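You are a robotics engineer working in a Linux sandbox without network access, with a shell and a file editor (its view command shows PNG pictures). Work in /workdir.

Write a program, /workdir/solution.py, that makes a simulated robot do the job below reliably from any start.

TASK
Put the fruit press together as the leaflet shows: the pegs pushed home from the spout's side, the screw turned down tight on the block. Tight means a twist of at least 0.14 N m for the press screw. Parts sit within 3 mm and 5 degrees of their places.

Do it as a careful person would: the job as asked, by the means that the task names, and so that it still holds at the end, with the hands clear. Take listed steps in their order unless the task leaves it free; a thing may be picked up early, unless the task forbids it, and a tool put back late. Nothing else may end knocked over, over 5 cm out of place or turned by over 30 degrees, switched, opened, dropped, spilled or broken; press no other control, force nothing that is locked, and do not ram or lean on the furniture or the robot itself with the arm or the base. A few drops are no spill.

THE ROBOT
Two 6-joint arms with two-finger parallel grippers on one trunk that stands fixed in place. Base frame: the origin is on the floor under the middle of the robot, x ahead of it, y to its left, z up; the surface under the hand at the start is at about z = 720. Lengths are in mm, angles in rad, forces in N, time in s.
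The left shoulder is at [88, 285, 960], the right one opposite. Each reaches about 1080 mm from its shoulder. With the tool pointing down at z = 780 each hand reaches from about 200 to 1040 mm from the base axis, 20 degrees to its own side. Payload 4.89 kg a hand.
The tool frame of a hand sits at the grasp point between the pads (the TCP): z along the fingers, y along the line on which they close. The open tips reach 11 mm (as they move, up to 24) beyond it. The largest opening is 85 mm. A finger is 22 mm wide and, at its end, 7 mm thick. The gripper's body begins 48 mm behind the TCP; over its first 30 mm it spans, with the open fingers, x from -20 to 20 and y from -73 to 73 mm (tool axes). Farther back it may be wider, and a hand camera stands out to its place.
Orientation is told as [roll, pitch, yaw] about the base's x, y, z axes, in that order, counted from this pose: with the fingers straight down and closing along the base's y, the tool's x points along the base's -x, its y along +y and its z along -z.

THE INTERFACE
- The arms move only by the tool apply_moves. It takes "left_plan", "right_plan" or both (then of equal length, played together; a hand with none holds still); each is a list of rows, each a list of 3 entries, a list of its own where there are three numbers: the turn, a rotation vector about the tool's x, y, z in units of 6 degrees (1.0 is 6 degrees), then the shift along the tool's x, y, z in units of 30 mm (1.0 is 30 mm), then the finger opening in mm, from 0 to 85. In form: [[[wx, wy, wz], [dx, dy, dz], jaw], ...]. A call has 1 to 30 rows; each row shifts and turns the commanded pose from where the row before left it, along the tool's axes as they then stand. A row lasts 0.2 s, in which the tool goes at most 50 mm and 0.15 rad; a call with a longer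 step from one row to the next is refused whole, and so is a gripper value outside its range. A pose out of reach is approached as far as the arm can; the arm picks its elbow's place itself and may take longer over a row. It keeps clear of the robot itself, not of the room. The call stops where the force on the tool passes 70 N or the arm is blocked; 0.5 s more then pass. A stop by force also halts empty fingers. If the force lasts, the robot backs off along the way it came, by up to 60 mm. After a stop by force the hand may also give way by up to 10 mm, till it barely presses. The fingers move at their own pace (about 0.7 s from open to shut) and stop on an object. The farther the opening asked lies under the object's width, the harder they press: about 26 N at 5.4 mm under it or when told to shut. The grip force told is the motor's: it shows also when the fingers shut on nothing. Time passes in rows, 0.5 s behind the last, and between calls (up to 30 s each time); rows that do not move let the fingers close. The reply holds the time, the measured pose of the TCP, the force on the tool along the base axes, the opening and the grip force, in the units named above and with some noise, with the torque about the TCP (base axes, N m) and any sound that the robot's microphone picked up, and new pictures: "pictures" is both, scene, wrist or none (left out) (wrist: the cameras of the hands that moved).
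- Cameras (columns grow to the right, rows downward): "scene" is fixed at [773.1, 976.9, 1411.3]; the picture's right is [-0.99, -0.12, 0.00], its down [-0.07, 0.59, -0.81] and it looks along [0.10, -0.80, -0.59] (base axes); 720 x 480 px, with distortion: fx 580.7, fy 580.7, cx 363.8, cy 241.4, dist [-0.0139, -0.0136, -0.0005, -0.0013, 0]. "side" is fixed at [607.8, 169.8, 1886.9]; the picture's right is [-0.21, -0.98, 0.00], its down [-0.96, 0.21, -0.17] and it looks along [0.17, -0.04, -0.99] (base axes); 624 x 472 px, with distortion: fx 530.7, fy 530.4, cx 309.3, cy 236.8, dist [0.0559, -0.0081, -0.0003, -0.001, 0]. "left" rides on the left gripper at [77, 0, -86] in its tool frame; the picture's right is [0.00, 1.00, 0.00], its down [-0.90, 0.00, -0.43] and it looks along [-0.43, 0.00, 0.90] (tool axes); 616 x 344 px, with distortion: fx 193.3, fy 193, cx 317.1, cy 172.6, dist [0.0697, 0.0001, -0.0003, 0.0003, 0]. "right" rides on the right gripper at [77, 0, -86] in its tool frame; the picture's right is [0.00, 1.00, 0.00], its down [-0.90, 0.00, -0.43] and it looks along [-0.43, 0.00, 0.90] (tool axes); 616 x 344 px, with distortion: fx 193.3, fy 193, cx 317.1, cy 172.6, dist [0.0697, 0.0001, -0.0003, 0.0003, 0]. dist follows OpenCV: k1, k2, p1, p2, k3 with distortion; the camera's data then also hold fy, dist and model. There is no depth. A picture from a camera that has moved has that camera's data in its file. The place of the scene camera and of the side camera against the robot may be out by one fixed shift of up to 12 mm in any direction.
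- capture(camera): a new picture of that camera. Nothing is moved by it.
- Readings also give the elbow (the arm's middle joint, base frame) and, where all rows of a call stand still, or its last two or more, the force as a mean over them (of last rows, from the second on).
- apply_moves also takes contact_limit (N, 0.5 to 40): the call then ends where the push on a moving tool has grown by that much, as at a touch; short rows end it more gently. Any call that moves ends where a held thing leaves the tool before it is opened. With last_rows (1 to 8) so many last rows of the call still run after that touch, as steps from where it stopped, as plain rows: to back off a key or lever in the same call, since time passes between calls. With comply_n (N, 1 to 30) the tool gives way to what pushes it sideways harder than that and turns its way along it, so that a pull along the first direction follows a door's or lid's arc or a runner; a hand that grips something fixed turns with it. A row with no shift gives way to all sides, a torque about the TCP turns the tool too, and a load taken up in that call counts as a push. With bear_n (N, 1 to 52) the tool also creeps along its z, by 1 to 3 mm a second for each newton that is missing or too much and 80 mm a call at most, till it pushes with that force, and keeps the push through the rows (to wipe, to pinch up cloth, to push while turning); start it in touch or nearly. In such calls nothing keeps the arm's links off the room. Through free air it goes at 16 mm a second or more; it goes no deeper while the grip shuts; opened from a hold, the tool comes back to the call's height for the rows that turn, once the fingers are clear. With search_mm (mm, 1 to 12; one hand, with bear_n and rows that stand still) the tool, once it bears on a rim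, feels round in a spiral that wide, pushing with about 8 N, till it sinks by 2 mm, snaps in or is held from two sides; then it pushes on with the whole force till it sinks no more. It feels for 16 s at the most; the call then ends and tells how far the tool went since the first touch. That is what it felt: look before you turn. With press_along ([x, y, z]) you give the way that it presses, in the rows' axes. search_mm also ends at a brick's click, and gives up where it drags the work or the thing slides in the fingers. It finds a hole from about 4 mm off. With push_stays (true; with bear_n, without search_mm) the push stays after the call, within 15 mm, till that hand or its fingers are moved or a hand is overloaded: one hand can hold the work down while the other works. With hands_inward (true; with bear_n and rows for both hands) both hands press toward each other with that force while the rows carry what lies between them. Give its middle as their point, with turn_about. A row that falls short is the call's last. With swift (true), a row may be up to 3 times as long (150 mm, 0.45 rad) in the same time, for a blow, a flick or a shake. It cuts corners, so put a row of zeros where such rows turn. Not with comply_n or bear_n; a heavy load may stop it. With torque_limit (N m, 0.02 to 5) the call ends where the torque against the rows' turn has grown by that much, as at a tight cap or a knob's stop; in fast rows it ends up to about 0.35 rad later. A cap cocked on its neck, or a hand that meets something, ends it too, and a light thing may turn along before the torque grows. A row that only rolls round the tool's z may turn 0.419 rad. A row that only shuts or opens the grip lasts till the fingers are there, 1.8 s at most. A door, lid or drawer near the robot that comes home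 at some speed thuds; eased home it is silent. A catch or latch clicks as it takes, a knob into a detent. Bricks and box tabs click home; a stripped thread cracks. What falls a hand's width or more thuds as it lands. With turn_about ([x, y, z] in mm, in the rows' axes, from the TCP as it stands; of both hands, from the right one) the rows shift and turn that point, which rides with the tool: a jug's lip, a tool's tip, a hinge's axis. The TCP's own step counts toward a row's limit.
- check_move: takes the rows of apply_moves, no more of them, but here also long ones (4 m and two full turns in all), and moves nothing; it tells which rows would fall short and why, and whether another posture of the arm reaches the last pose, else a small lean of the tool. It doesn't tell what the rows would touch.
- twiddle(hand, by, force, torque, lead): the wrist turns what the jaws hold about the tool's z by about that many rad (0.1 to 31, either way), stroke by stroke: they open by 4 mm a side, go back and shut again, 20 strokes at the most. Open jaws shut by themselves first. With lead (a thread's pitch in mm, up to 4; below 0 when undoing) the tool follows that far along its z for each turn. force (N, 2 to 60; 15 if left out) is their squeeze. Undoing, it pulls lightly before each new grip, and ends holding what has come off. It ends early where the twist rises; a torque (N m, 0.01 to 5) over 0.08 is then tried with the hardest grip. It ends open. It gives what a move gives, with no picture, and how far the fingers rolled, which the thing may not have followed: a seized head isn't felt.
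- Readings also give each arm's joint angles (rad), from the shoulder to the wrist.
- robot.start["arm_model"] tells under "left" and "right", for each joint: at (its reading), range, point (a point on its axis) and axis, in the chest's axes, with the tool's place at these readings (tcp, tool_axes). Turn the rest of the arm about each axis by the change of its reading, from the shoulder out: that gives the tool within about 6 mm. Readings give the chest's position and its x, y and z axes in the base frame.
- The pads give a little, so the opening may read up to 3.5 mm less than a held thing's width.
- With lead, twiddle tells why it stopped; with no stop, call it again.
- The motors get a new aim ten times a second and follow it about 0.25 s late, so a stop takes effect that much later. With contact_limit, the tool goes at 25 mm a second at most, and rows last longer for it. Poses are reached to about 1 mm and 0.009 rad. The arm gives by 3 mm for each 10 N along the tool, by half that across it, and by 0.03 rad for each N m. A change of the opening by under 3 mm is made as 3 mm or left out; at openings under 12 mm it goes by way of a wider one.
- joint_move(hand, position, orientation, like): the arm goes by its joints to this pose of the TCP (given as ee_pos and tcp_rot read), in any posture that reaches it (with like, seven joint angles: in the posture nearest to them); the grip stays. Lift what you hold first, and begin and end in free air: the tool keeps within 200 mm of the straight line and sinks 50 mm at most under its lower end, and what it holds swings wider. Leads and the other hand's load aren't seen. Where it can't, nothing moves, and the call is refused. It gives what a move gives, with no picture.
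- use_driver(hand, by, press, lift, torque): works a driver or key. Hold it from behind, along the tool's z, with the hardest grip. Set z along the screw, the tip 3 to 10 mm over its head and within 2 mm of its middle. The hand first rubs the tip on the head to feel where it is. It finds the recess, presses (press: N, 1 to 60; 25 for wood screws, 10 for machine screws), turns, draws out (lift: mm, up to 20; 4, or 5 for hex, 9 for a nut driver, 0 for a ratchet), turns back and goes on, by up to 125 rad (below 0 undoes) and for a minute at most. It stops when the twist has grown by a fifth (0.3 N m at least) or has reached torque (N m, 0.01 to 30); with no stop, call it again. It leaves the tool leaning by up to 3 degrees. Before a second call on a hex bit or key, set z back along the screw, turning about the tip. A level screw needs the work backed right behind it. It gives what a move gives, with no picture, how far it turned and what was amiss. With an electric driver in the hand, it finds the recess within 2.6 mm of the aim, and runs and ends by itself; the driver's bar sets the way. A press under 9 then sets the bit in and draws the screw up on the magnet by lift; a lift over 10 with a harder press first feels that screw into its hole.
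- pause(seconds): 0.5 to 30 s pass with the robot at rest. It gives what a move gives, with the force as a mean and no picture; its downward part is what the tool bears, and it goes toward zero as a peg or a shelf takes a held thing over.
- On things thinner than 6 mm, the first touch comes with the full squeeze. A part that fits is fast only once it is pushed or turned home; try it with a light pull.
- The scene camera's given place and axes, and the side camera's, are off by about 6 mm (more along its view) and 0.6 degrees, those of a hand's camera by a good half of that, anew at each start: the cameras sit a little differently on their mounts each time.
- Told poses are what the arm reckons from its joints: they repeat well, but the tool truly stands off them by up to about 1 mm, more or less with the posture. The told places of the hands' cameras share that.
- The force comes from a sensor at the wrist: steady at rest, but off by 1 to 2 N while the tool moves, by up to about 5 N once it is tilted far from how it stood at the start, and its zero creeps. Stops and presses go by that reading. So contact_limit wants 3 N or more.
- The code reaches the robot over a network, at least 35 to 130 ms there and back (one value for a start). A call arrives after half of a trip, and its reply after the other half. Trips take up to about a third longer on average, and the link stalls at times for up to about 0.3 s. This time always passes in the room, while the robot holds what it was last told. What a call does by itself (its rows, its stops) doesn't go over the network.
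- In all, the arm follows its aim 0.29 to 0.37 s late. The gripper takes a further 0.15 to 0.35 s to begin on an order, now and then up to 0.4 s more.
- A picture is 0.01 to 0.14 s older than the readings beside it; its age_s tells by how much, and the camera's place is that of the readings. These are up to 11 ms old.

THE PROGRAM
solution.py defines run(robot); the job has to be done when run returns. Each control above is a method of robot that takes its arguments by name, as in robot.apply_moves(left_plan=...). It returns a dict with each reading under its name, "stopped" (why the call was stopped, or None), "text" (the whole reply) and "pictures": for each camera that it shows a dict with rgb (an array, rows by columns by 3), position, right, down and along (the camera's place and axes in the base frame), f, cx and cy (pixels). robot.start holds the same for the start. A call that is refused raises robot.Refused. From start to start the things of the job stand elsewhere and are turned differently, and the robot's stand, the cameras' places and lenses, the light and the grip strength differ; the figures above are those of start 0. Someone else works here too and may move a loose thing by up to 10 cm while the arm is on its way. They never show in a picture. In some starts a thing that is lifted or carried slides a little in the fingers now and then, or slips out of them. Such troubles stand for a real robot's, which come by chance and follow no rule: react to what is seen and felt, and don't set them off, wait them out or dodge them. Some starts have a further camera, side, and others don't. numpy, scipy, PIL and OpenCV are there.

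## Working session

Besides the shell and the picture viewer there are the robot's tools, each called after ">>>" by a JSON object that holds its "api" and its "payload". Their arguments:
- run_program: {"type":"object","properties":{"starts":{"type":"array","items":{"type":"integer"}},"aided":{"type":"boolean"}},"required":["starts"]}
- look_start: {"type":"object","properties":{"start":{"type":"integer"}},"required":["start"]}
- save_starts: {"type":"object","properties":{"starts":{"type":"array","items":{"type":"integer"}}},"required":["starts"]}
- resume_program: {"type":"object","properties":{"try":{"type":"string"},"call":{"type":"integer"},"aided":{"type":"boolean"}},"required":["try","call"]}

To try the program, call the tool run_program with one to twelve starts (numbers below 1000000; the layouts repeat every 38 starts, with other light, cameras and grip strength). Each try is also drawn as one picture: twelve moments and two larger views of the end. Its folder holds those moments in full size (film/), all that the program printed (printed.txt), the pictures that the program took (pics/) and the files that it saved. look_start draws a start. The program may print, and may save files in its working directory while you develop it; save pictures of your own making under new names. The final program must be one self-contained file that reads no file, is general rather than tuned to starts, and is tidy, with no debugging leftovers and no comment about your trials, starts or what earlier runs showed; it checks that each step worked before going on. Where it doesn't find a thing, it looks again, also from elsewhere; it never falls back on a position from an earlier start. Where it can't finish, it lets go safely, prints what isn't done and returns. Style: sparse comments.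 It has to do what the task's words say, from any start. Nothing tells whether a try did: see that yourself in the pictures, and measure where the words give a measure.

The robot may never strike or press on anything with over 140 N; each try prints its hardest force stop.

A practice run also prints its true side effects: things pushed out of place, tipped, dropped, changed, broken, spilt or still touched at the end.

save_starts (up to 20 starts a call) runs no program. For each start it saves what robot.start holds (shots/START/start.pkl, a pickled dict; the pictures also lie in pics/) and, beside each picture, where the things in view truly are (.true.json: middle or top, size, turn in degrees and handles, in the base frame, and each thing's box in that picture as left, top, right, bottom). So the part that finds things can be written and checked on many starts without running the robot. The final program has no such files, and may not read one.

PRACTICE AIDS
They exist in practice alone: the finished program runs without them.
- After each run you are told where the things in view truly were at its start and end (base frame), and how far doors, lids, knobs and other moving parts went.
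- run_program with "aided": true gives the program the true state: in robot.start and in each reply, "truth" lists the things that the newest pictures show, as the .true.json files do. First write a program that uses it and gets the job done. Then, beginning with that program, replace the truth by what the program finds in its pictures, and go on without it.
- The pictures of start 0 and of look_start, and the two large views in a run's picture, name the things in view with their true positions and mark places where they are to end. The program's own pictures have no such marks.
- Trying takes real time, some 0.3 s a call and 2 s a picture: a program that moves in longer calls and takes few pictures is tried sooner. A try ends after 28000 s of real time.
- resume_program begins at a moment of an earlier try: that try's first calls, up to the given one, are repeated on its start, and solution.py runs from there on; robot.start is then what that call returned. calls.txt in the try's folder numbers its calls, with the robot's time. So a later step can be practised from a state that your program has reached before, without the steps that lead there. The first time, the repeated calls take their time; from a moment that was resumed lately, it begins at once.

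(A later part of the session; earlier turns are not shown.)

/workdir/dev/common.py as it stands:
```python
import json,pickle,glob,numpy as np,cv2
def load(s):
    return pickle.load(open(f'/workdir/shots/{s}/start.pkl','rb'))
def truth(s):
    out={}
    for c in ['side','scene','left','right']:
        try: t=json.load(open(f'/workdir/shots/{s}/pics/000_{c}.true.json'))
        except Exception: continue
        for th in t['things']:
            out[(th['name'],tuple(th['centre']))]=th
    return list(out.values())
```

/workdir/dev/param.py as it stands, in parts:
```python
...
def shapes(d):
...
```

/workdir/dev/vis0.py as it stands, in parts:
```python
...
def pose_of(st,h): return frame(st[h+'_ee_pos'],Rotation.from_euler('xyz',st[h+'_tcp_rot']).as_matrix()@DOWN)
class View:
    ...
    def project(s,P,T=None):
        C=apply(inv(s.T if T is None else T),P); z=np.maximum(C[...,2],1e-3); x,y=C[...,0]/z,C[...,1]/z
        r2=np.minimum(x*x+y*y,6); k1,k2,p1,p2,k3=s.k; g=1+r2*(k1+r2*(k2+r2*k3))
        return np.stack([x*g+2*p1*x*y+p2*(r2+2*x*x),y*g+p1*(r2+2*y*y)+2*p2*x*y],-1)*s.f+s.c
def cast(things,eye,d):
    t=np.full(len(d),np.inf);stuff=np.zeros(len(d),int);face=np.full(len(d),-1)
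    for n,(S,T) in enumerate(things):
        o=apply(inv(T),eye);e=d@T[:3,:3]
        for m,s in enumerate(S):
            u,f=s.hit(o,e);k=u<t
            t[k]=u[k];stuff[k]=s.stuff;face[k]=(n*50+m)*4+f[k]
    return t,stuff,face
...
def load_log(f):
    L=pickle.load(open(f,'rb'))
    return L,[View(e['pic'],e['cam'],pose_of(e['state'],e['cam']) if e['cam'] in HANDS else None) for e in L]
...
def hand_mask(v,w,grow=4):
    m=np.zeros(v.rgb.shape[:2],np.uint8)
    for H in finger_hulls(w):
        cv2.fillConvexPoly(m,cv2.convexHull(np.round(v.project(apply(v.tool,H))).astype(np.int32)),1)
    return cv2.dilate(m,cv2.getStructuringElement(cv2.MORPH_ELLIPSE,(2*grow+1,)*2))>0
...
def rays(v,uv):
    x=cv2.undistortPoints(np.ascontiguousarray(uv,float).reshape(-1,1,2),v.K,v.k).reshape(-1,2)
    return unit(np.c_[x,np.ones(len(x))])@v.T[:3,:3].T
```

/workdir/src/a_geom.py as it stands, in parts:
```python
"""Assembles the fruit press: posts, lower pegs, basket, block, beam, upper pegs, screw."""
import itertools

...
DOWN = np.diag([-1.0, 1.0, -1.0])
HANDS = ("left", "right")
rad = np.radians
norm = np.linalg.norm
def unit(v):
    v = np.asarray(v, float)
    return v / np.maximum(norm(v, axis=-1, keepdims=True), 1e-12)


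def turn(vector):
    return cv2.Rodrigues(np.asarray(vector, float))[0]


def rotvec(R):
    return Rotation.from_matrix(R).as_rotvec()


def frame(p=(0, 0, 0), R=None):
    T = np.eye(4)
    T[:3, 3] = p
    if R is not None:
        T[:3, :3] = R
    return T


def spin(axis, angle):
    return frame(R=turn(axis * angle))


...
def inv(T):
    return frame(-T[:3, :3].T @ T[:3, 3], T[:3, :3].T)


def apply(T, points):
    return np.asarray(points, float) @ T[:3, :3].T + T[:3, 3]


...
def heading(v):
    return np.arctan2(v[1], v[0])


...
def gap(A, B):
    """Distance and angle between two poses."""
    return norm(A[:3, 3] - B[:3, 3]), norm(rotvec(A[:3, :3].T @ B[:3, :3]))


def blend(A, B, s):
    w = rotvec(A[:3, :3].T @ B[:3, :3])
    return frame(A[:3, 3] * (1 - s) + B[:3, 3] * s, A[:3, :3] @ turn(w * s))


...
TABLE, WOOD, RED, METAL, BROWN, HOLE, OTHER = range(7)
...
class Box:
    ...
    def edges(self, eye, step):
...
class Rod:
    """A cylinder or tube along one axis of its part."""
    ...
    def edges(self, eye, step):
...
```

>>> {"api": "run_program", "payload": {"starts": [0]}}

```text
start 0: the program ran to its end; ended at 63 s after 46 calls; force stops 0; side effects: none; picture: runs/006_start0/film.png
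truly, at the start (base frame, mm): press base middle [935.0, 116.0, 764.0], turned 82.0 degrees; press post middle [856.0, 340.0, 738.0], turned -92.0 degrees; press post middle [842.0, 402.0, 738.0], turned -95.0 degrees; press peg middle [752.0, 249.0, 728.0], turned -86.0 degrees; press peg middle [690.0, 175.0, 728.0], turned -121.0 degrees; press peg middle [734.0, 111.0, 728.0], turned -83.0 degrees; press peg middle [723.0, 29.0, 728.0], turned -102.0 degrees; slatted basket middle [766.0, -67.0, 760.0], turned -1.0 degrees; pressing block middle [691.0, -226.0, 743.0], turned -65.0 degrees; press beam middle [949.0, 480.0, 739.0], turned 4.0 degrees; press screw middle [932.0, -184.0, 737.0], turned -34.0 degrees; screw block middle [790.0, -190.0, 740.0], turned -90.0 degrees
truly, at the end (base frame, mm): press base middle [935.0, 116.0, 764.0], turned 82.0 degrees; press post middle [856.0, 340.0, 738.0], turned -92.0 degrees; press post middle [842.0, 402.0, 738.0], turned -95.0 degrees; press peg middle [752.0, 249.0, 728.0], turned -86.0 degrees; press peg middle [690.0, 175.0, 728.0], turned -121.0 degrees; press peg middle [734.0, 111.0, 728.0], turned -83.0 degrees; press peg middle [723.0, 29.0, 728.0], turned -102.0 degrees; slatted basket middle [766.0, -67.0, 760.0], turned -1.0 degrees; pressing block middle [691.0, -226.0, 743.0], turned -65.0 degrees; press beam middle [949.0, 480.0, 739.0], turned 4.0 degrees; press screw middle [932.0, -184.0, 737.0], turned -34.0 degrees; screw block middle [790.0, -190.0, 740.0], turned -90.0 degrees; leaflet middle [1218.0, 379.0, 853.0], turned -93.0 degrees
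ight_ft_torque: [-0.07, 0.04, -0.01]
right_width: 85.1
right_grasp_force: 0.0
right_joint angles: [0.003, 0.25, 0.0, 1.459, 1.709, 1.571, 0.003]
right_elbow: [165.0, -413.1, 1371.9]
left joints allow a turn about the tool's z of: [2.967, -2.967]
chest position: [0.3, -0.1, 960.1]
chest axes: [[1.0, 0.0, -0.0001], [0.0, 1.0, -0.0001], [0.0001, 0.0001, 1.0]]
mv 35.7 [ 0.4 -1.  -0.7] [ 0.11 -0.23  0.  ] [0.4, -0.1, -0.4] 85.1 None
mv 38.8 [ 0.9 -0.9 -1.3] [-0.29 -0.17 -0.  ] [-0.1, 0.5, -0.4] 85.1 None
mv 41.3 [ 0.7 -0.6  8.7] [-0.29 -0.11 -0.  ] [-0.1, -0.3, 0.4] 0.0 stopped in row 1 (left hand): the force on the tool changed by as much as was asked; the commanded pose now lies on the row's line, as far along as the tool got
t: 41.3
left_ee_pos: [800.7, 649.4, 743.7]
left_tcp_rot: [-0.005, -0.002, 0.0]
left_force: [-0.1, -0.3, 0.4]
left_ft_torque: [0.03, -0.04, 0.03]
left_width: 0.0
left_grasp_force: 20.9
left_joint angles: [-0.476, 0.939, 0.0, 1.244, 2.183, 1.566, -0.476]
left_elbow: [368.0, 570.9, 1211.1]
right_ee_pos: [653.2, -283.9, 1075.7]
right_tcp_rot: [0.0, 0.0, 0.0]
right_force: [0.2, 0.4, 0.5]
right_ft_torque: [-0.07, 0.02, 0.0]
right_width: 85.1
right_grasp_force: 0.1
right_joint angles: [0.003, 0.25, 0.0, 1.459, 1.709, 1.571, 0.003]
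right_elbow: [165.0, -413.1, 1371.9]
left joints allow a turn about the tool's z of: [2.443, -3.491]
chest position: [0.2, -0.2, 960.1]
chest axes: [[1.0, 0.0, 0.0], [0.0, 1.0, 0.0], [0.0, 0.0, 1.0]]
stopped in row 1 (left hand): the force on the tool changed by as much as was asked; the commanded pose now lies on the row's line, as far along as the tool got
pause 42.4 [ 0.6 -0.6  8.7] [-0.29 -0.17 -0.  ] [0.1, -0.3, -0.3] 0.0 None
mv 43.8 [-0.1 -0.3  0.1] [ 0.23 -0.11  0.  ] [0.2, 0.4, -0.3] 0.0 None
mv 49.6 [ 0.5 -0.4  8.9] [ 0.23 -0.11  0.  ] [0.0, 0.3, 0.3] 0.0 stopped in row 26 (left hand): the force on the tool changed by as much as was asked; the commanded pose now lies on the row's line, as far along as the tool got
mv 51.0 [ 0.2 -0.3 -0.5] [-0.29  0.11 -0.11] [-0.3, 0.1, -0.7] 0.0 None
mv 52.0 [ 0.2 -0.3 -0.6] [-0.29  0.11 -0.11] [-0.3, 0.2, -0.8] 0.0 None
mv 53.5 [ 0.2 -0.3 -0.6] [-0.29  0.11 -0.11] [-0.2, 0.3, -0.6] 16.7 None
mv 55.2 [ 0.2 -0.3 -0.6] [-0.29  0.11 -0.11] [-0.4, 0.2, -0.7] 34.1 None
mv 56.7 [ 0.2 -0.3 -0.6] [-0.29  0.11 -0.11] [-0.4, 0.4, -1.0] 49.9 None
mv 59.3 [-0.3  0.3  0.2] [-0.17  0.11  0.  ] [-0.2, 0.5, -0.7] 0.0 None
mv 62.9 [0.2 0.5 0.1] [-0.    0.17  0.17] [0.0, 0.2, -0.7] 0.0 None
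```

```bash
cd /workdir; grep -v -E '^(right_|left_|chest|t:)' runs/006_start0/printed.txt | cut -c1-700 | head -34;  python3 - <<'E'
import sys; sys.path[:0]=['/workdir/dev']
from vis0 import *
L,V=load_log('runs/006_start0/log.pkl')
ims=[]
for v,w in zip(V[:4],(0,17,34,50)):
    im=v.rgb[:,:,::-1].copy();m=hand_mask(v,w,0).astype(np.uint8);im=cv2.convertScaleAbs(im,alpha=2)
    cv2.drawContours(im,cv2.findContours(m,cv2.RETR_LIST,cv2.CHAIN_APPROX_NONE)[0],-1,(0,0,255),1);ims.append(im[144:,:])
a=np.vstack([np.hstack(ims[:2]),np.hstack(ims[2:])])
v=V[5];im=cv2.convertScaleAbs(cv2.resize(v.rgb[:,:,::-1],None,fx=2,fy=2,interpolation=cv2.INTER_CUBIC),alpha=1.6)
T=pose_of(L[5]['state'],'left')
for z in range(-260,30,20):
    for x in range(-60,140,20):
        u=v.project(apply(T,[(x,0,z)]))[0]*2+.5; cv2.circle(im,(int(u[0]),int(u[1])),3 if x==0 or z%100==0 else 1,(0,255,0),-1)
print(im.shape); b=im[:760,300:1440]; c=np.zeros((760,a.shape[1],3),np.uint8); c[:,:b.shape[1]]=b
cv2.imwrite('dev/v/a.png',np.vstack([a,c]))
E
```

```text
mv 1.8 [ 0.1 -0.4 -0.4] [ 0.11  0.11 -0.11] [0.1, -0.4, -0.5] 85.1 None
pause 3.0 [-0.1  0.  -0.3] [ 0.    0.   -0.11] [-0.2, 0.1, -0.1] 85.1 None
pause 4.2 [-0.1  0.  -0.4] [ 0.    0.   -0.11] [-0.4, -0.2, 0.0] 85.1 None
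pause 5.3 [-0.1  0.  -0.4] [ 0.    0.   -0.11] [-0.2, -0.2, -0.2] 85.1 None
mv 6.3 [-0.1  0.  -0.4] [ 0.    0.   -0.11] [-0.4, -0.2, -0.1] 85.1 None
mv 7.3 [-0.4  0.  -0.3] [ 0.    0.   -0.11] [-0.1, -0.1, -0.1] 85.1 None
mv 8.2 [ 0.4  0.  -0.3] [ 0.    0.   -0.11] [-0.5, -0.1, -0.5] 85.1 None
mv 9.2 [ 0.   0.  -0.2] [ 0.    0.   -0.11] [-0.3, 0.0, -0.5] 85.1 None
mv 10.2 [ 0.  -0.5 -0.3] [ 0.    0.   -0.11] [-0.3, 0.0, -0.6] 85.1 None
mv 11.2 [-0.1  0.1 -0.4] [ 0.    0.   -0.11] [-0.4, 0.1, -0.4] 85.1 None
mv 12.2 [-0.1 -0.2 -0.3] [ 0.    0.   -0.11] [0.0, -0.2, -0.3] 85.1 None
mv 13.2 [-0.1 -0.2  0.2] [ 0.    0.   -0.11] [-0.1, -0.2, -0.1] 85.1 None
mv 14.2 [ 0.1 -0.2 -0.5] [ 0.    0.   -0.11] [-0.1, -0.1, 0.2] 85.1 None
mv 15.2 [-0.4 -0.3 -0.3] [ 0.    0.   -0.11] [0.3, 0.5, -0.1] 85.1 None
mv 18.6 [ 0.7 -0.8  0.4] [-0.29 -0.    0.11] [-0.5, 0.4, -2.0] 85.1 None
pause 19.7 [ 0.4 -0.2  0.1] [-0.29  0.12  0.15] [-0.5, 0.3, -2.1] 85.1 None
pause 20.9 [ 0.4 -0.2  0.1] [-0.29  0.12  0.15] [-0.4, 0.2, -1.8] 85.1 None
mv 21.9 [ 0.1 -0.2  0.1] [-0.29  0.12  0.15] [-0.5, 0.1, -1.9] 85.1 None
mv 22.8 [ 0.6 -0.1  0.1] [-0.29  0.12  0.15] [0.0, 0.2, -2.1] 85.1 None
mv 23.8 [ 0.2 -0.1  0.3] [-0.29  0.12  0.15] [-0.4, 0.5, -2.1] 85.1 None
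mv 24.8 [ 0.5 -0.1  0.3] [-0.29  0.06  0.25] [0.2, 0.1, -2.3] 85.1 None
mv 25.8 [ 0.4 -0.2  0.2] [-0.29  0.12  0.15] [0.4, 0.3, -2.5] 85.1 None
mv 26.8 [ 0.4 -0.2  0. ] [-0.29  0.06  0.25] [0.9, 0.2, -2.2] 85.1 None
left joints allow a turn about the tool's z of: [1.396, -4.538]
mv 30.6 [ 0.2 -0.1  0.2] [0.23 0.11 0.11] [0.0, -0.3, -0.3] 85.1 None
{'stopped': None, 'text': 'left hand would fall short: row 1 (row 1: joint 3 at its end (1 is at the shoulder); short by 41.0 mm and 0.0 rad; no clear posture reaches the last pose from here; it does with the tool turned by [0.0, -0.524, 0.0] rad about the base axes)', 'left hand would fall short': 'row 1 (row 1: joint 3 at its end (1 is at the shoulder); short by 41.0 mm and 0.0 rad; no clear posture reaches the last pose from here; it does with the tool turned by [0.0, -0.524, 0.0] rad about the base axes)', 'pictures': {}}
{'stopped': None, 'text': 'every row is in reach', 'every row is in reach': '', 'pictures': {}}
mv 33.1 [-91.2   0.5  -0.8] [0.11 0.   0.  ] [0.0, -0.2, -1.0] 85.1 None
left hand out of reach, approached as far as the arm can: row 6 (row 6: joint 3 at its end (1 is at the shoulder); short by 4.0 mm and 0.0 rad)
left joints allow a turn about the tool's z of: [2.967, -2.967]
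mv 35.7 [ 0.4 -1.  -0.7] [ 0.11 -0.23  0.  ] [0.4, -0.1, -0.4] 85.1 None
mv 38.8 [ 0.9 -0.9 -1.3] [-0.29 -0.17 -0.  ] [-0.1, 0.5, -0.4] 85.1 None
mv 41.3 [ 0.7 -0.6  8.7] [-0.29 -0.11 -0.  ] [-0.1, -0.3, 0.4] 0.0 stopped in row 1 (left hand): the force on the tool changed by as much as was asked; the commanded pose now lies on the row's line, as far along as the tool got
left joints allow a turn about the tool's z of: [2.443, -3.491]
(960, 1440, 3)
```

View /workdir/dev/v/a.png

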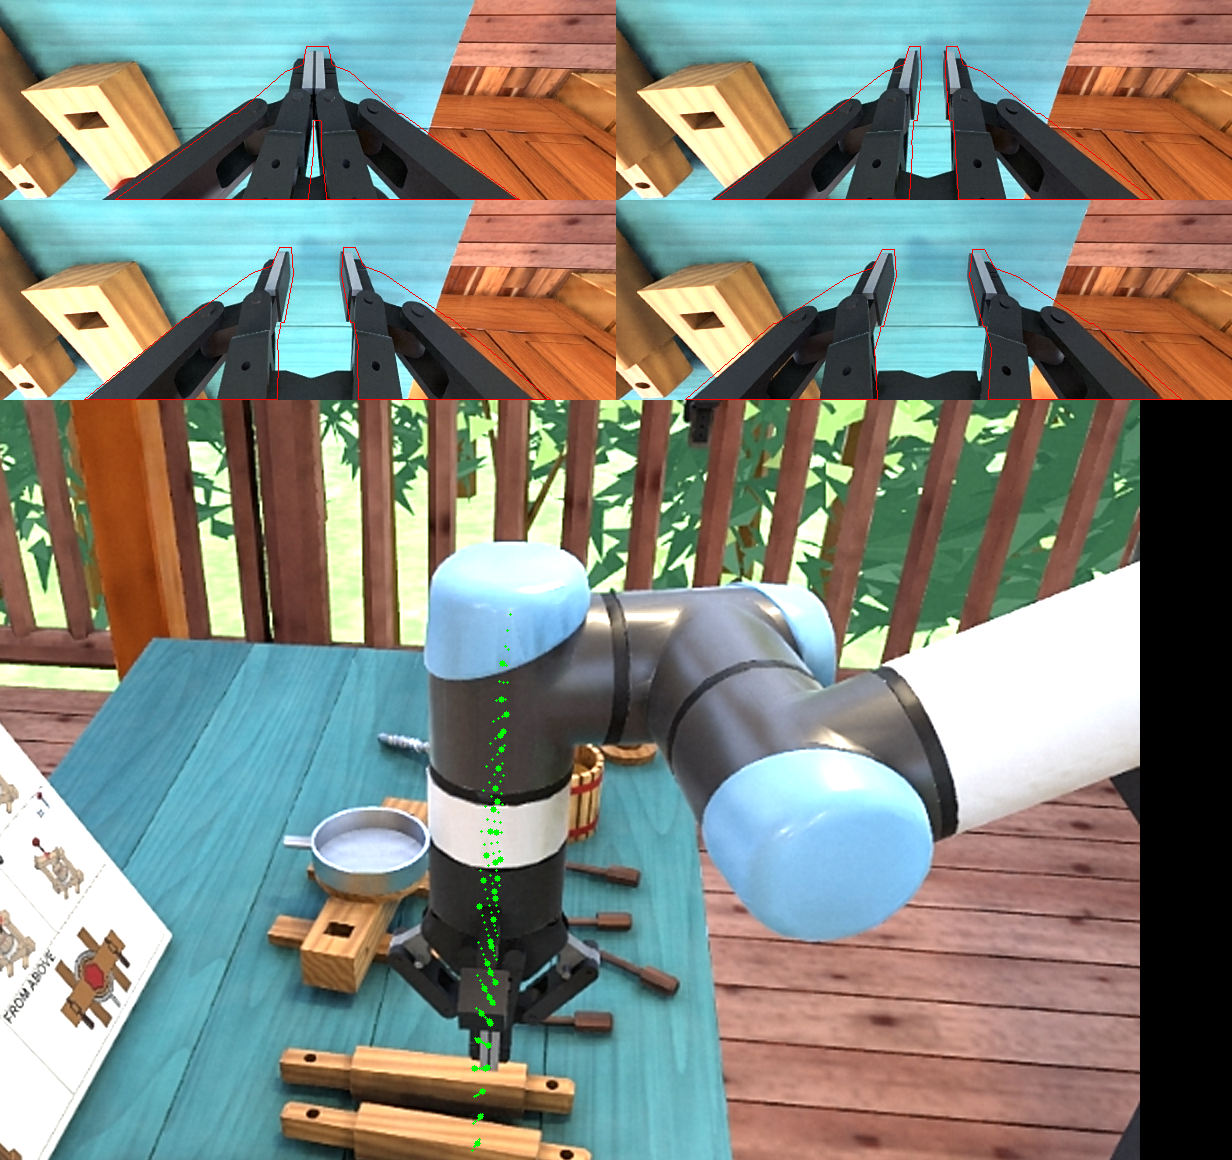

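```bash
cd /workdir; cat > dev/cols.py <<'E'
import sys; sys.path[:0]=['/workdir/dev']
from vis0 import *
from common import truth,load
import json
S=shapes(json.load(open('dev/dims.json')))
res={}
for s in range(0,38):
    st=load(s);things=[(S[n],T) for n,T in map(truth_pose,truth(s))]
    for h in HANDS:
        v=View(st['pictures'][h],h,pose_of(st,h));m=hand_mask(v,85,6)
        uv=np.stack(np.meshgrid(np.arange(0,616,2.),np.arange(0,344,2.)),-1);d=rays(v,uv.reshape(-1,2))
        t,stuff,_=cast(things,v.T[:3,3],d);P=v.T[:3,3]+d*((720-v.T[2,3])/d[:,2])[:,None]
        stuff[(stuff==0)&~((P[:,0]>680)&(P[:,0]<1000)&(np.abs(P[:,1])<400))]=OTHER
        if s==13: continue
        stuff=stuff.reshape(uv.shape[:2]);stuff[m[::2,::2]]=OTHER
        im=v.im[::2,::2]
        for k in range(5):
            q=ndimage.binary_erosion(stuff==k,iterations=3 if k==0 else 1)
            if q.sum()>15:
                c=im[q];l=np.log((c[:,0]+3)/(c[:,1]+3));res.setdefault(k,[]).append([*np.median(c,0),*np.percentile(l,[2,20,50,80,98])])
for k in res:
    a=np.array(res[k]);print(k,len(a));print(np.percentile(a,[0,10,50,90,100],axis=0).round(2))
E
python3 -c "
import numpy as np; np.set_printoptions(suppress=True,linewidth=150); exec(open('dev/cols.py').read())"
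```

```text
0 74
[[ 45.86  77.55  75.27  -0.7   -0.65  -0.62  -0.59  -0.55]
 [ 52.88  90.68  91.12  -0.62  -0.57  -0.54  -0.51  -0.47]
 [ 64.65 109.17 109.61  -0.57  -0.52  -0.5   -0.46  -0.41]
 [ 78.22 127.5  128.81  -0.49  -0.46  -0.43  -0.4   -0.25]
 [ 89.08 148.15 158.82  -0.45  -0.41  -0.38  -0.35   0.06]]
1 74
[[ 79.7   56.08  31.71  -0.54   0.1    0.19   0.24   0.33]
 [ 98.19  73.88  42.62  -0.3    0.16   0.25   0.29   0.36]
 [118.98  90.69  55.89   0.03   0.22   0.3    0.34   0.44]
 [147.65 111.85  70.17   0.17   0.3    0.35   0.39   0.52]
 [182.19 137.32  84.12   0.26   0.38   0.42   0.46   1.03]]
2 68
[[ 79.65  21.36  17.79  -0.58  -0.3    0.33   0.86   0.97]
 [ 90.89  27.69  22.49  -0.28   0.43   0.84   0.98   1.1 ]
 [119.63  43.84  37.83   0.32   0.82   0.99   1.15   1.28]
 [147.97  60.6   55.84   0.69   1.     1.16   1.29   1.43]
 [171.72  68.95  63.66   0.92   1.07   1.36   1.39   1.68]]
3 71
[[ 36.37  34.83  33.15  -0.58  -0.49  -0.17  -0.09  -0.03]
 [ 97.13  96.02  94.1   -0.38  -0.15  -0.09  -0.06   0.01]
 [136.46 139.14 139.21  -0.24  -0.05  -0.01   0.02   0.15]
 [194.67 191.   197.81  -0.05   0.01   0.07   0.1    0.32]
 [254.25 254.36 254.36   0.05   0.09   0.13   0.21   0.6 ]]
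4 74
[[ 40.52  37.76  30.26  -0.56  -0.41  -0.15   0.16   0.26]
 [ 54.3   44.28  37.17  -0.45  -0.21   0.15   0.23   0.29]
 [ 69.77  57.69  49.28  -0.22   0.09   0.25   0.31   0.36]
 [ 90.61  74.09  60.43   0.12   0.24   0.32   0.37   0.44]
 [109.63  89.32  84.08   0.2    0.34   0.41   0.46   0.5 ]]
```

```bash
cd /workdir; cat > src/b_shapes.py <<'E'


# ---------------------------------------------------------------- the parts

POST_X, SIDE_Y, SILL_TOP, POST_FOOT = 92.0, 24.0, 55.0, 18.0
LOW_HOLE, HIGH_HOLE, SHOULDER = 17.0, 206.2, 172.0
PAN_R, PAN_FLOOR, PAN_TOP = 52.2, 67.0, 89.0
PULP_TOP, BASKET_TOP, BLOCK_TOP, NUT_TOP = 54.0, 80.0, 46.0, 38.0
PEG_HEAD, PEG_SHAFT = 32.0, 51.0
SCREW_TIP, KNOB, SCREW_TOP = 24.0, 110.0, 118.0


def around(half, middle=0.0):
    return middle - half, middle + half


class Shape:
    """Solids in the part's frame; rests are the ways in which it can lie on the table."""

    def __init__(self, solids, rests, yaws, level=8.0):
        self.solids, self.rests, self.yaws, self.level = solids, rests, yaws, level
        self.body = [s for s in solids if s.stuff != HOLE]
        self.points = np.vstack([p for s in self.body for p, _ in s.edges(None, 11.0)])
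        self.middle = (self.points.min(0) + self.points.max(0)) / 2
        self.radius = norm(self.points - self.middle, axis=1).max() + 3

    def distance(self, P):
        return np.min([s.distance(P) for s in self.body], axis=0)


def both_ends(make):
    return make(-POST_X) + make(POST_X)


def mortise(x, top):
    return Box(around(8.5, x), around(11.5), (top - 1, top + 0.05), HOLE)


UPRIGHT = [np.eye(4)]
LYING = spin(Y, np.pi / 2) @ frame((0, 0, -115))
SHAPES = {
    "base": Shape(
        [Box(around(125), around(SIDE_Y), (15, SILL_TOP)),
         Box(around(14.8, -52), around(80), (0, 15)), Box(around(14.8, 52), around(80), (0, 15)),
         Rod(2, (SILL_TOP, 65), 52), Rod(2, (65, PAN_FLOOR), 50.8, METAL, traced=False),
         Rod(2, (65, PAN_TOP), 53.7, METAL, bore=50.8), Rod(1, (52, 83), 5.6, METAL, at=(0, 0, 71))]
        + both_ends(lambda x: [mortise(x, SILL_TOP),
                               Rod(1, around(SIDE_Y + 0.05), 4.5, HOLE, at=(x, 0, POST_FOOT + LOW_HOLE))]),
        UPRIGHT, 2 * np.pi),
    "beam": Shape(
        [Box(around(125), around(SIDE_Y), (0, 30)), Rod(2, (30, NUT_TOP), 18, RED),
         Rod(2, (NUT_TOP - 1, NUT_TOP + 0.05), 7.6, HOLE)] + both_ends(lambda x: [mortise(x, 30)]),
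        UPRIGHT, np.pi),
    "post": Shape(
        [Box(around(13), around(17.5), (37, SHOULDER)),
         Box(around(8), around(11), (4, 37)), Box(around(8), around(11), (SHOULDER, 226)),
         Box(around(6), around(9), (0, 4)), Box(around(6), around(9), (226, 230)),
         Rod(1, around(11.05), 4.5, HOLE, at=(0, 0, LOW_HOLE)), Rod(1, around(11.05), 4.5, HOLE, at=(0, 0, HIGH_HOLE))],
        [frame((0, 0, 17.5)) @ LYING @ spin(Z, np.pi / 2), frame((0, 0, 13)) @ LYING], 2 * np.pi, 14.0),
    "basket": Shape(
        [Rod(2, (0, BASKET_TOP), 42.2, bore=36.1), Rod(2, (0, PULP_TOP), 36.1),
         Rod(2, (10, 18.4), 43.1, RED, bore=41.7), Rod(2, (61, 69.5), 43.1, RED, bore=41.7)],
        UPRIGHT, 0),
    "stand": Shape([Box(around(35), around(35), (0, 40)), Rod(2, (39, 40.05), 8.3, HOLE)], UPRIGHT, np.pi / 2),
    "block": Shape(
        [Rod(2, (0, 12), 34.5), Rod(2, (12, BLOCK_TOP - 0.5), 17), Rod(2, (45, BLOCK_TOP), 15, METAL)], UPRIGHT, 0),
    "screw": Shape(
        [Rod(2, (0, 94), 5.3, METAL), Rod(2, (94, 102), 10.7, RED), Rod(2, (102, SCREW_TOP), 26.1, RED)],
        [frame((0, 0, 16)) @ spin(Y, rad(80)) @ frame((0, 0, -59))], 2 * np.pi, 17.0),
    "peg": Shape(
        [Rod(0, (-PEG_HEAD, 0), 8.6, BROWN), Rod(0, (0, 44), 3.8, BROWN), Rod(0, (44, PEG_SHAFT), 2.4, BROWN)],
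        [frame((-9.5, 0, 8.3))], 2 * np.pi),
}
KIT = ["base", "beam", "post", "post", "basket", "stand", "block", "screw", "peg", "peg", "peg", "peg"]


class Part:
    def __init__(self, kind):
        self.kind, self.shape = kind, SHAPES[kind]
        self.pose = None
        self.holder = self.grip = None
        self.seat = None

    def middle(self, pose=None):
        return apply(self.pose if pose is None else pose, self.shape.middle)

    def distance(self, P, pose=None):
        """Distance of points from the part; only a lower bound for those far from it."""
        pose = self.pose if pose is None else pose
        d = norm(P - self.middle(pose), axis=-1) - self.shape.radius
        near = d < 90
        if near.any():
            d[near] = self.shape.distance(apply(inv(pose), P[near]))
        return d


# ---------------------------------------------------------------- the gripper

def tip_reach(opening):
    """How far the finger tips stand out beyond the TCP."""
    return np.sqrt(57.5 ** 2 - (opening / 2 - 5.5) ** 2) - 33


def hand_hulls(opening):
    """Convex pieces of the gripper as its camera sees them."""
    t, h = tip_reach(opening), opening / 2
    finger = ([(11, h, t), (11, h + 7.5, t), (11, h, t - 38), (11, h + 9, t - 38)],
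              [(14, h + 7, t - 24), (14, h + 16, t - 30), (14, h + 32, t - 57), (14, h + 1, t - 57), (14, h + 1, t - 38)],
              [(20, h, t - 48), (20, h + 14, t - 48), (20, 6, -84), (20, 20, -90)],
              [(14, h + 32, t - 55), (14, h + 20, t - 55), (14, 66, -75), (14, 30, -90)])
    hulls = [[(k * x, s * y, z) for x, y, z in piece for k in (-1, 1)] for piece in finger for s in (-1, 1)]
    return hulls + [list(itertools.product((-20, 20), (-37, 37), (-68, -90)))]


@functools.lru_cache(None)
def hand_balls(opening):
    """The gripper, its camera and the last link as rows of x, y, z, radius; pads have radius 0."""
    t, h = tip_reach(opening), opening / 2
    finger = [(x, h + y, t - z, 0) for x in (-11, 0, 11) for y in (0, 7.5) for z in (0, 8, 17, 27)]
    knuckle = np.array([54 + opening / 10, -69 - opening * 0.3])
    for s in (0, 0.5, 1):
        y, z = np.array([h + 22, t - 57]) * (1 - s) + knuckle * s
        finger += [(x, y, z, 11) for x in (-5, 5)]
        y, z = np.array([h + 8, t - 53]) * (1 - s) + np.array([13, -84]) * s
        finger += [(x, y, z, 8) for x in (-12, 12)]
    finger += [(x, h + 10, t - 38, 8) for x in (-6, 6)] + [(0, 40, -88, 18), (0, 14, -92, 26)]
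    balls = [(x, s * y, z, r) for x, y, z, r in finger for s in (-1, 1)]
    balls += [(0, 0, z, 39) for z in (-112, -135, -160, -185)] + [(0, 0, z, 43) for z in (-212, -240, -268)]
    return np.array(balls + [(80, 0, -97, 25), (66, 0, -118, 18), (48, 0, -132, 16)], float)
E
sed -i 's/^import itertools/import functools\nimport itertools/' src/a_geom.py
cat > src/c_arm.py <<'E'


# ---------------------------------------------------------------- the arms

class Trouble(Exception):
    """A step did not go as planned."""


class Arm:
    def __init__(self, robot, name):
        self.robot, self.name = robot, name
        self.side = 1 if name == "left" else -1
        start = robot.start
        model = start["arm_model"][name]
        point, across = np.array(model["point"], float), np.array(model["axis"][1], float)
        self.origin = point[0] + start["chest position"]
        self.offset = (point[5] - point[0]) @ across
        in_plane = point - np.outer(point @ across, across)
        self.upper, self.fore = norm(in_plane[3] - in_plane[1]), norm(in_plane[4] - in_plane[3])
        self.wrist = (point[6] - point[5]) @ unit(np.cross(np.array(model["tool_axes"][2]), across))
        self.length = (np.array(model["tcp"]) - point[5]) @ np.array(model["tool_axes"][2])
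        self.mount = None
        self.correction = np.zeros(6)
        self.held = None
        self.read(start)
        self.aim, self.jaw = self.pose, min(self.width, 85.0)

    def read(self, reply):
        angles = reply[self.name + "_tcp_rot"]
        self.pose = frame(reply[self.name + "_ee_pos"], Rotation.from_euler("xyz", angles).as_matrix() @ DOWN)
        self.force = np.array(reply[self.name + "_force"], float)
        self.torque = np.array(reply[self.name + "_ft_torque"], float)
        self.width = reply[self.name + "_width"]
        if self.held:
            self.held.pose = self.pose @ self.held.grip

    def solve(self, T):
        """Angles (swing, shoulder, elbow, wrist lean, wrist bend, roll) and the reach to spare."""
        x, z = T[:3, 0], T[:3, 2]
        W = T[:3, 3] - self.length * z - self.origin
        swing = heading(W) - np.arcsin(self.offset / max(np.hypot(W[0], W[1]), 200))
        ahead, across = np.array([np.cos(swing), np.sin(swing), 0]), np.array([-np.sin(swing), np.cos(swing), 0])
        m = unit(np.cross(z, across))
        V = W - self.wrist * m
        d, u, f = np.hypot(V @ ahead, V[2]), self.upper, self.fore
        elbow = np.arccos(np.clip((d * d - u * u - f * f) / (2 * u * f), -1, 1))
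        shoulder = np.arctan2(V @ ahead, V[2]) - np.arctan2(f * np.sin(elbow), u + f * np.cos(elbow))
        bend = np.arccos(np.clip(-self.side * z @ across, -1, 1))
        roll = np.arctan2(np.cross(m, x) @ z, -m @ x)
        return np.array([swing, shoulder, elbow, np.arctan2(m @ ahead, m[2]), bend, roll]), u + f - d

    def chain(self, q):
        """Tool pose, elbow, end of the forearm and the two wrist centres for these angles."""
        ahead, across = np.array([np.cos(q[0]), np.sin(q[0]), 0]), np.array([-np.sin(q[0]), np.cos(q[0]), 0])
        elbow = self.origin + self.upper * (np.sin(q[1]) * ahead + np.cos(q[1]) * Z)
        end = elbow + self.fore * (np.sin(q[1] + q[2]) * ahead + np.cos(q[1] + q[2]) * Z)
        m = np.sin(q[3]) * ahead + np.cos(q[3]) * Z
        first = end + self.offset * across
        second = first + self.wrist * m
        z = np.sin(q[4]) * np.cross(across, m) - self.side * np.cos(q[4]) * across
        x = turn(-z * q[5]) @ -m
        return frame(second + self.length * z, np.array([x, np.cross(z, x), z]).T), elbow, end, first, second

    def slack(self, T):
        """Room to the nearest limit of reach or joints, in mm or degrees."""
        q, reach = self.solve(T)
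        lean, bend, roll = np.degrees(q[3:])
        return min(reach, 150 - np.degrees(q[2]), 171 - abs(roll), bend - 14, 146 - bend, lean + 35, 150 - lean)

    def balls(self, T, opening):
        _, elbow, end, first, second = self.chain(self.solve(T)[0])
        hand = hand_balls(int(round(opening)))
        links = [(*(a + (b - a) * s), r) for a, b, r, steps in (
            (first, second, 44, (-0.3, 0.1, 0.55)), (end, first, 46, (-0.1, 0.25, 0.6)),
            (end, elbow, 46, np.arange(0.12, 0.8, 0.11)), (end, elbow, 66, (0.9, 1))) for s in steps]
        return np.vstack([np.c_[apply(T, hand[:, :3]), hand[:, 3]], links])

    def rows(self, poses, jaw):
        rows, last = [], self.aim
        for T in poses:
            step = inv(last) @ T
            rows.append([(rotvec(step[:3, :3]) / rad(6)).tolist(), (step[:3, 3] / 30).tolist(), float(jaw)])
            last = T
        return rows


def straight(A, B, step=40.0, twist=0.13):
    """Evenly spaced poses from A (left out) to B."""
    d, a = gap(A, B)
    n = int(np.ceil(max(d / step, a / twist, 1e-6)))
    return [blend(A, B, (i + 1) / n) for i in range(n)]


def thinned(start, poses, step, twist):
    """As few of the poses as keep every row within the step and the twist."""
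    kept, last, waiting = [], start, None
    for T in poses:
        d, a = gap(last, T)
        if waiting is not None and (d > step or a > twist):
            kept += straight(last, waiting, step, twist)
            last = waiting
        waiting = T
    return kept + straight(last, waiting, step, twist)
E
cat > dev/build.sh <<'E'
#!/bin/bash
# usage: build.sh [extra dev files...]
cd /workdir; cat src/[a-z]_*.py > dev/sol.py; cat dev/sol.py "$@" > solution.py; python3 -m py_compile solution.py
E
chmod +x dev/build.sh; cat src/a_geom.py src/b_shapes.py src/c_arm.py > dev/sol.py; python3 - <<'E'
import sys; sys.path[:0]=['/workdir/dev']
from sol import *
from common import *
class R: start=load(5)
A={h:Arm(R,h) for h in HANDS}
for a in A.values(): print(a.origin,a.offset,a.upper,a.fore,a.wrist,a.length)
L=pickle.load(open('runs/004_start5/log.pkl','rb'))
for e in L[::4]:
    a=A[e['cam']];a.read(e['state']);q,r=a.solve(a.pose);j=np.array(e['state'][a.name+'_joint angles'])
    mine=np.array([-a.side*q[0],q[1],0,q[2],q[1]+q[2]+np.pi/2-q[3],q[4],a.side*q[5]])
    print(a.name,(mine-j).round(3),round(r,1),np.round(gap(a.chain(q)[0],a.pose),2),(a.chain(q)[1]-e['state'][a.name+'_elbow']).round())
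for k,s in SHAPES.items(): print(k,len(s.points),s.radius)
print(len(hand_balls(40)))
E
```

```text
[ 60.1 420.  959.9] -134.02444000000003 424.99935777921206 391.97806030328036 99.94807809882217 242.03204999999997
[  60.1 -420.   959.9] 134.04401000000001 424.95175948435383 392.0236982397829 100.01281944581542 242.01953999999998
left [-0.    -0.002  0.     0.001  0.002  0.001 -0.   ] 83.7 [0. 0.] [-3.  7. -0.]
left [-0.     0.     0.    -0.001 -0.002  0.     0.001] 173.5 [0. 0.] [-1.  7. -0.]
left [ 0.001 -0.001  0.    -0.002 -0.002  0.001  0.001] 276.7 [0. 0.] [-2.  6. -0.]
left [-0.     0.     0.     0.    -0.001  0.001 -0.   ] 218.1 [0. 0.] [2. 7. 0.]
left [ 0.    -0.     0.     0.002  0.001  0.001 -0.001] 40.4 [0. 0.] [2. 7. 1.]
left [ 0.001 -0.001  0.     0.     0.     0.001 -0.001] 166.4 [0. 0.] [ 2.  7. -0.]
left [ 0.     0.001  0.    -0.001 -0.002 -0.    -0.002] 242.1 [0. 0.] [ 3.  6. -1.]
right [-0.001 -0.002  0.     0.002  0.002 -0.001 -0.001] 129.6 [0. 0.] [-0. -7.  0.]
right [ 0.    -0.001  0.     0.002  0.001  0.    -0.001] 130.4 [0. 0.] [ 1. -7. -1.]
right [ 0.001 -0.     0.     0.001  0.     0.002  0.   ] 272.7 [0. 0.] [ 2. -7. -0.]
right [-0.    -0.     0.     0.002  0.002 -0.001  0.   ] 315.5 [0. 0.] [-1. -7. -0.]
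base 534 132.90573505430774
beam 144 131.05077118080936
post 156 118.35163631262454
basket 314 61.14499118582787
stand 64 54.720402163943
block 86 44.657141119047374
screw 76 67.51519200932444
peg 72 45.381717756598775
90
```

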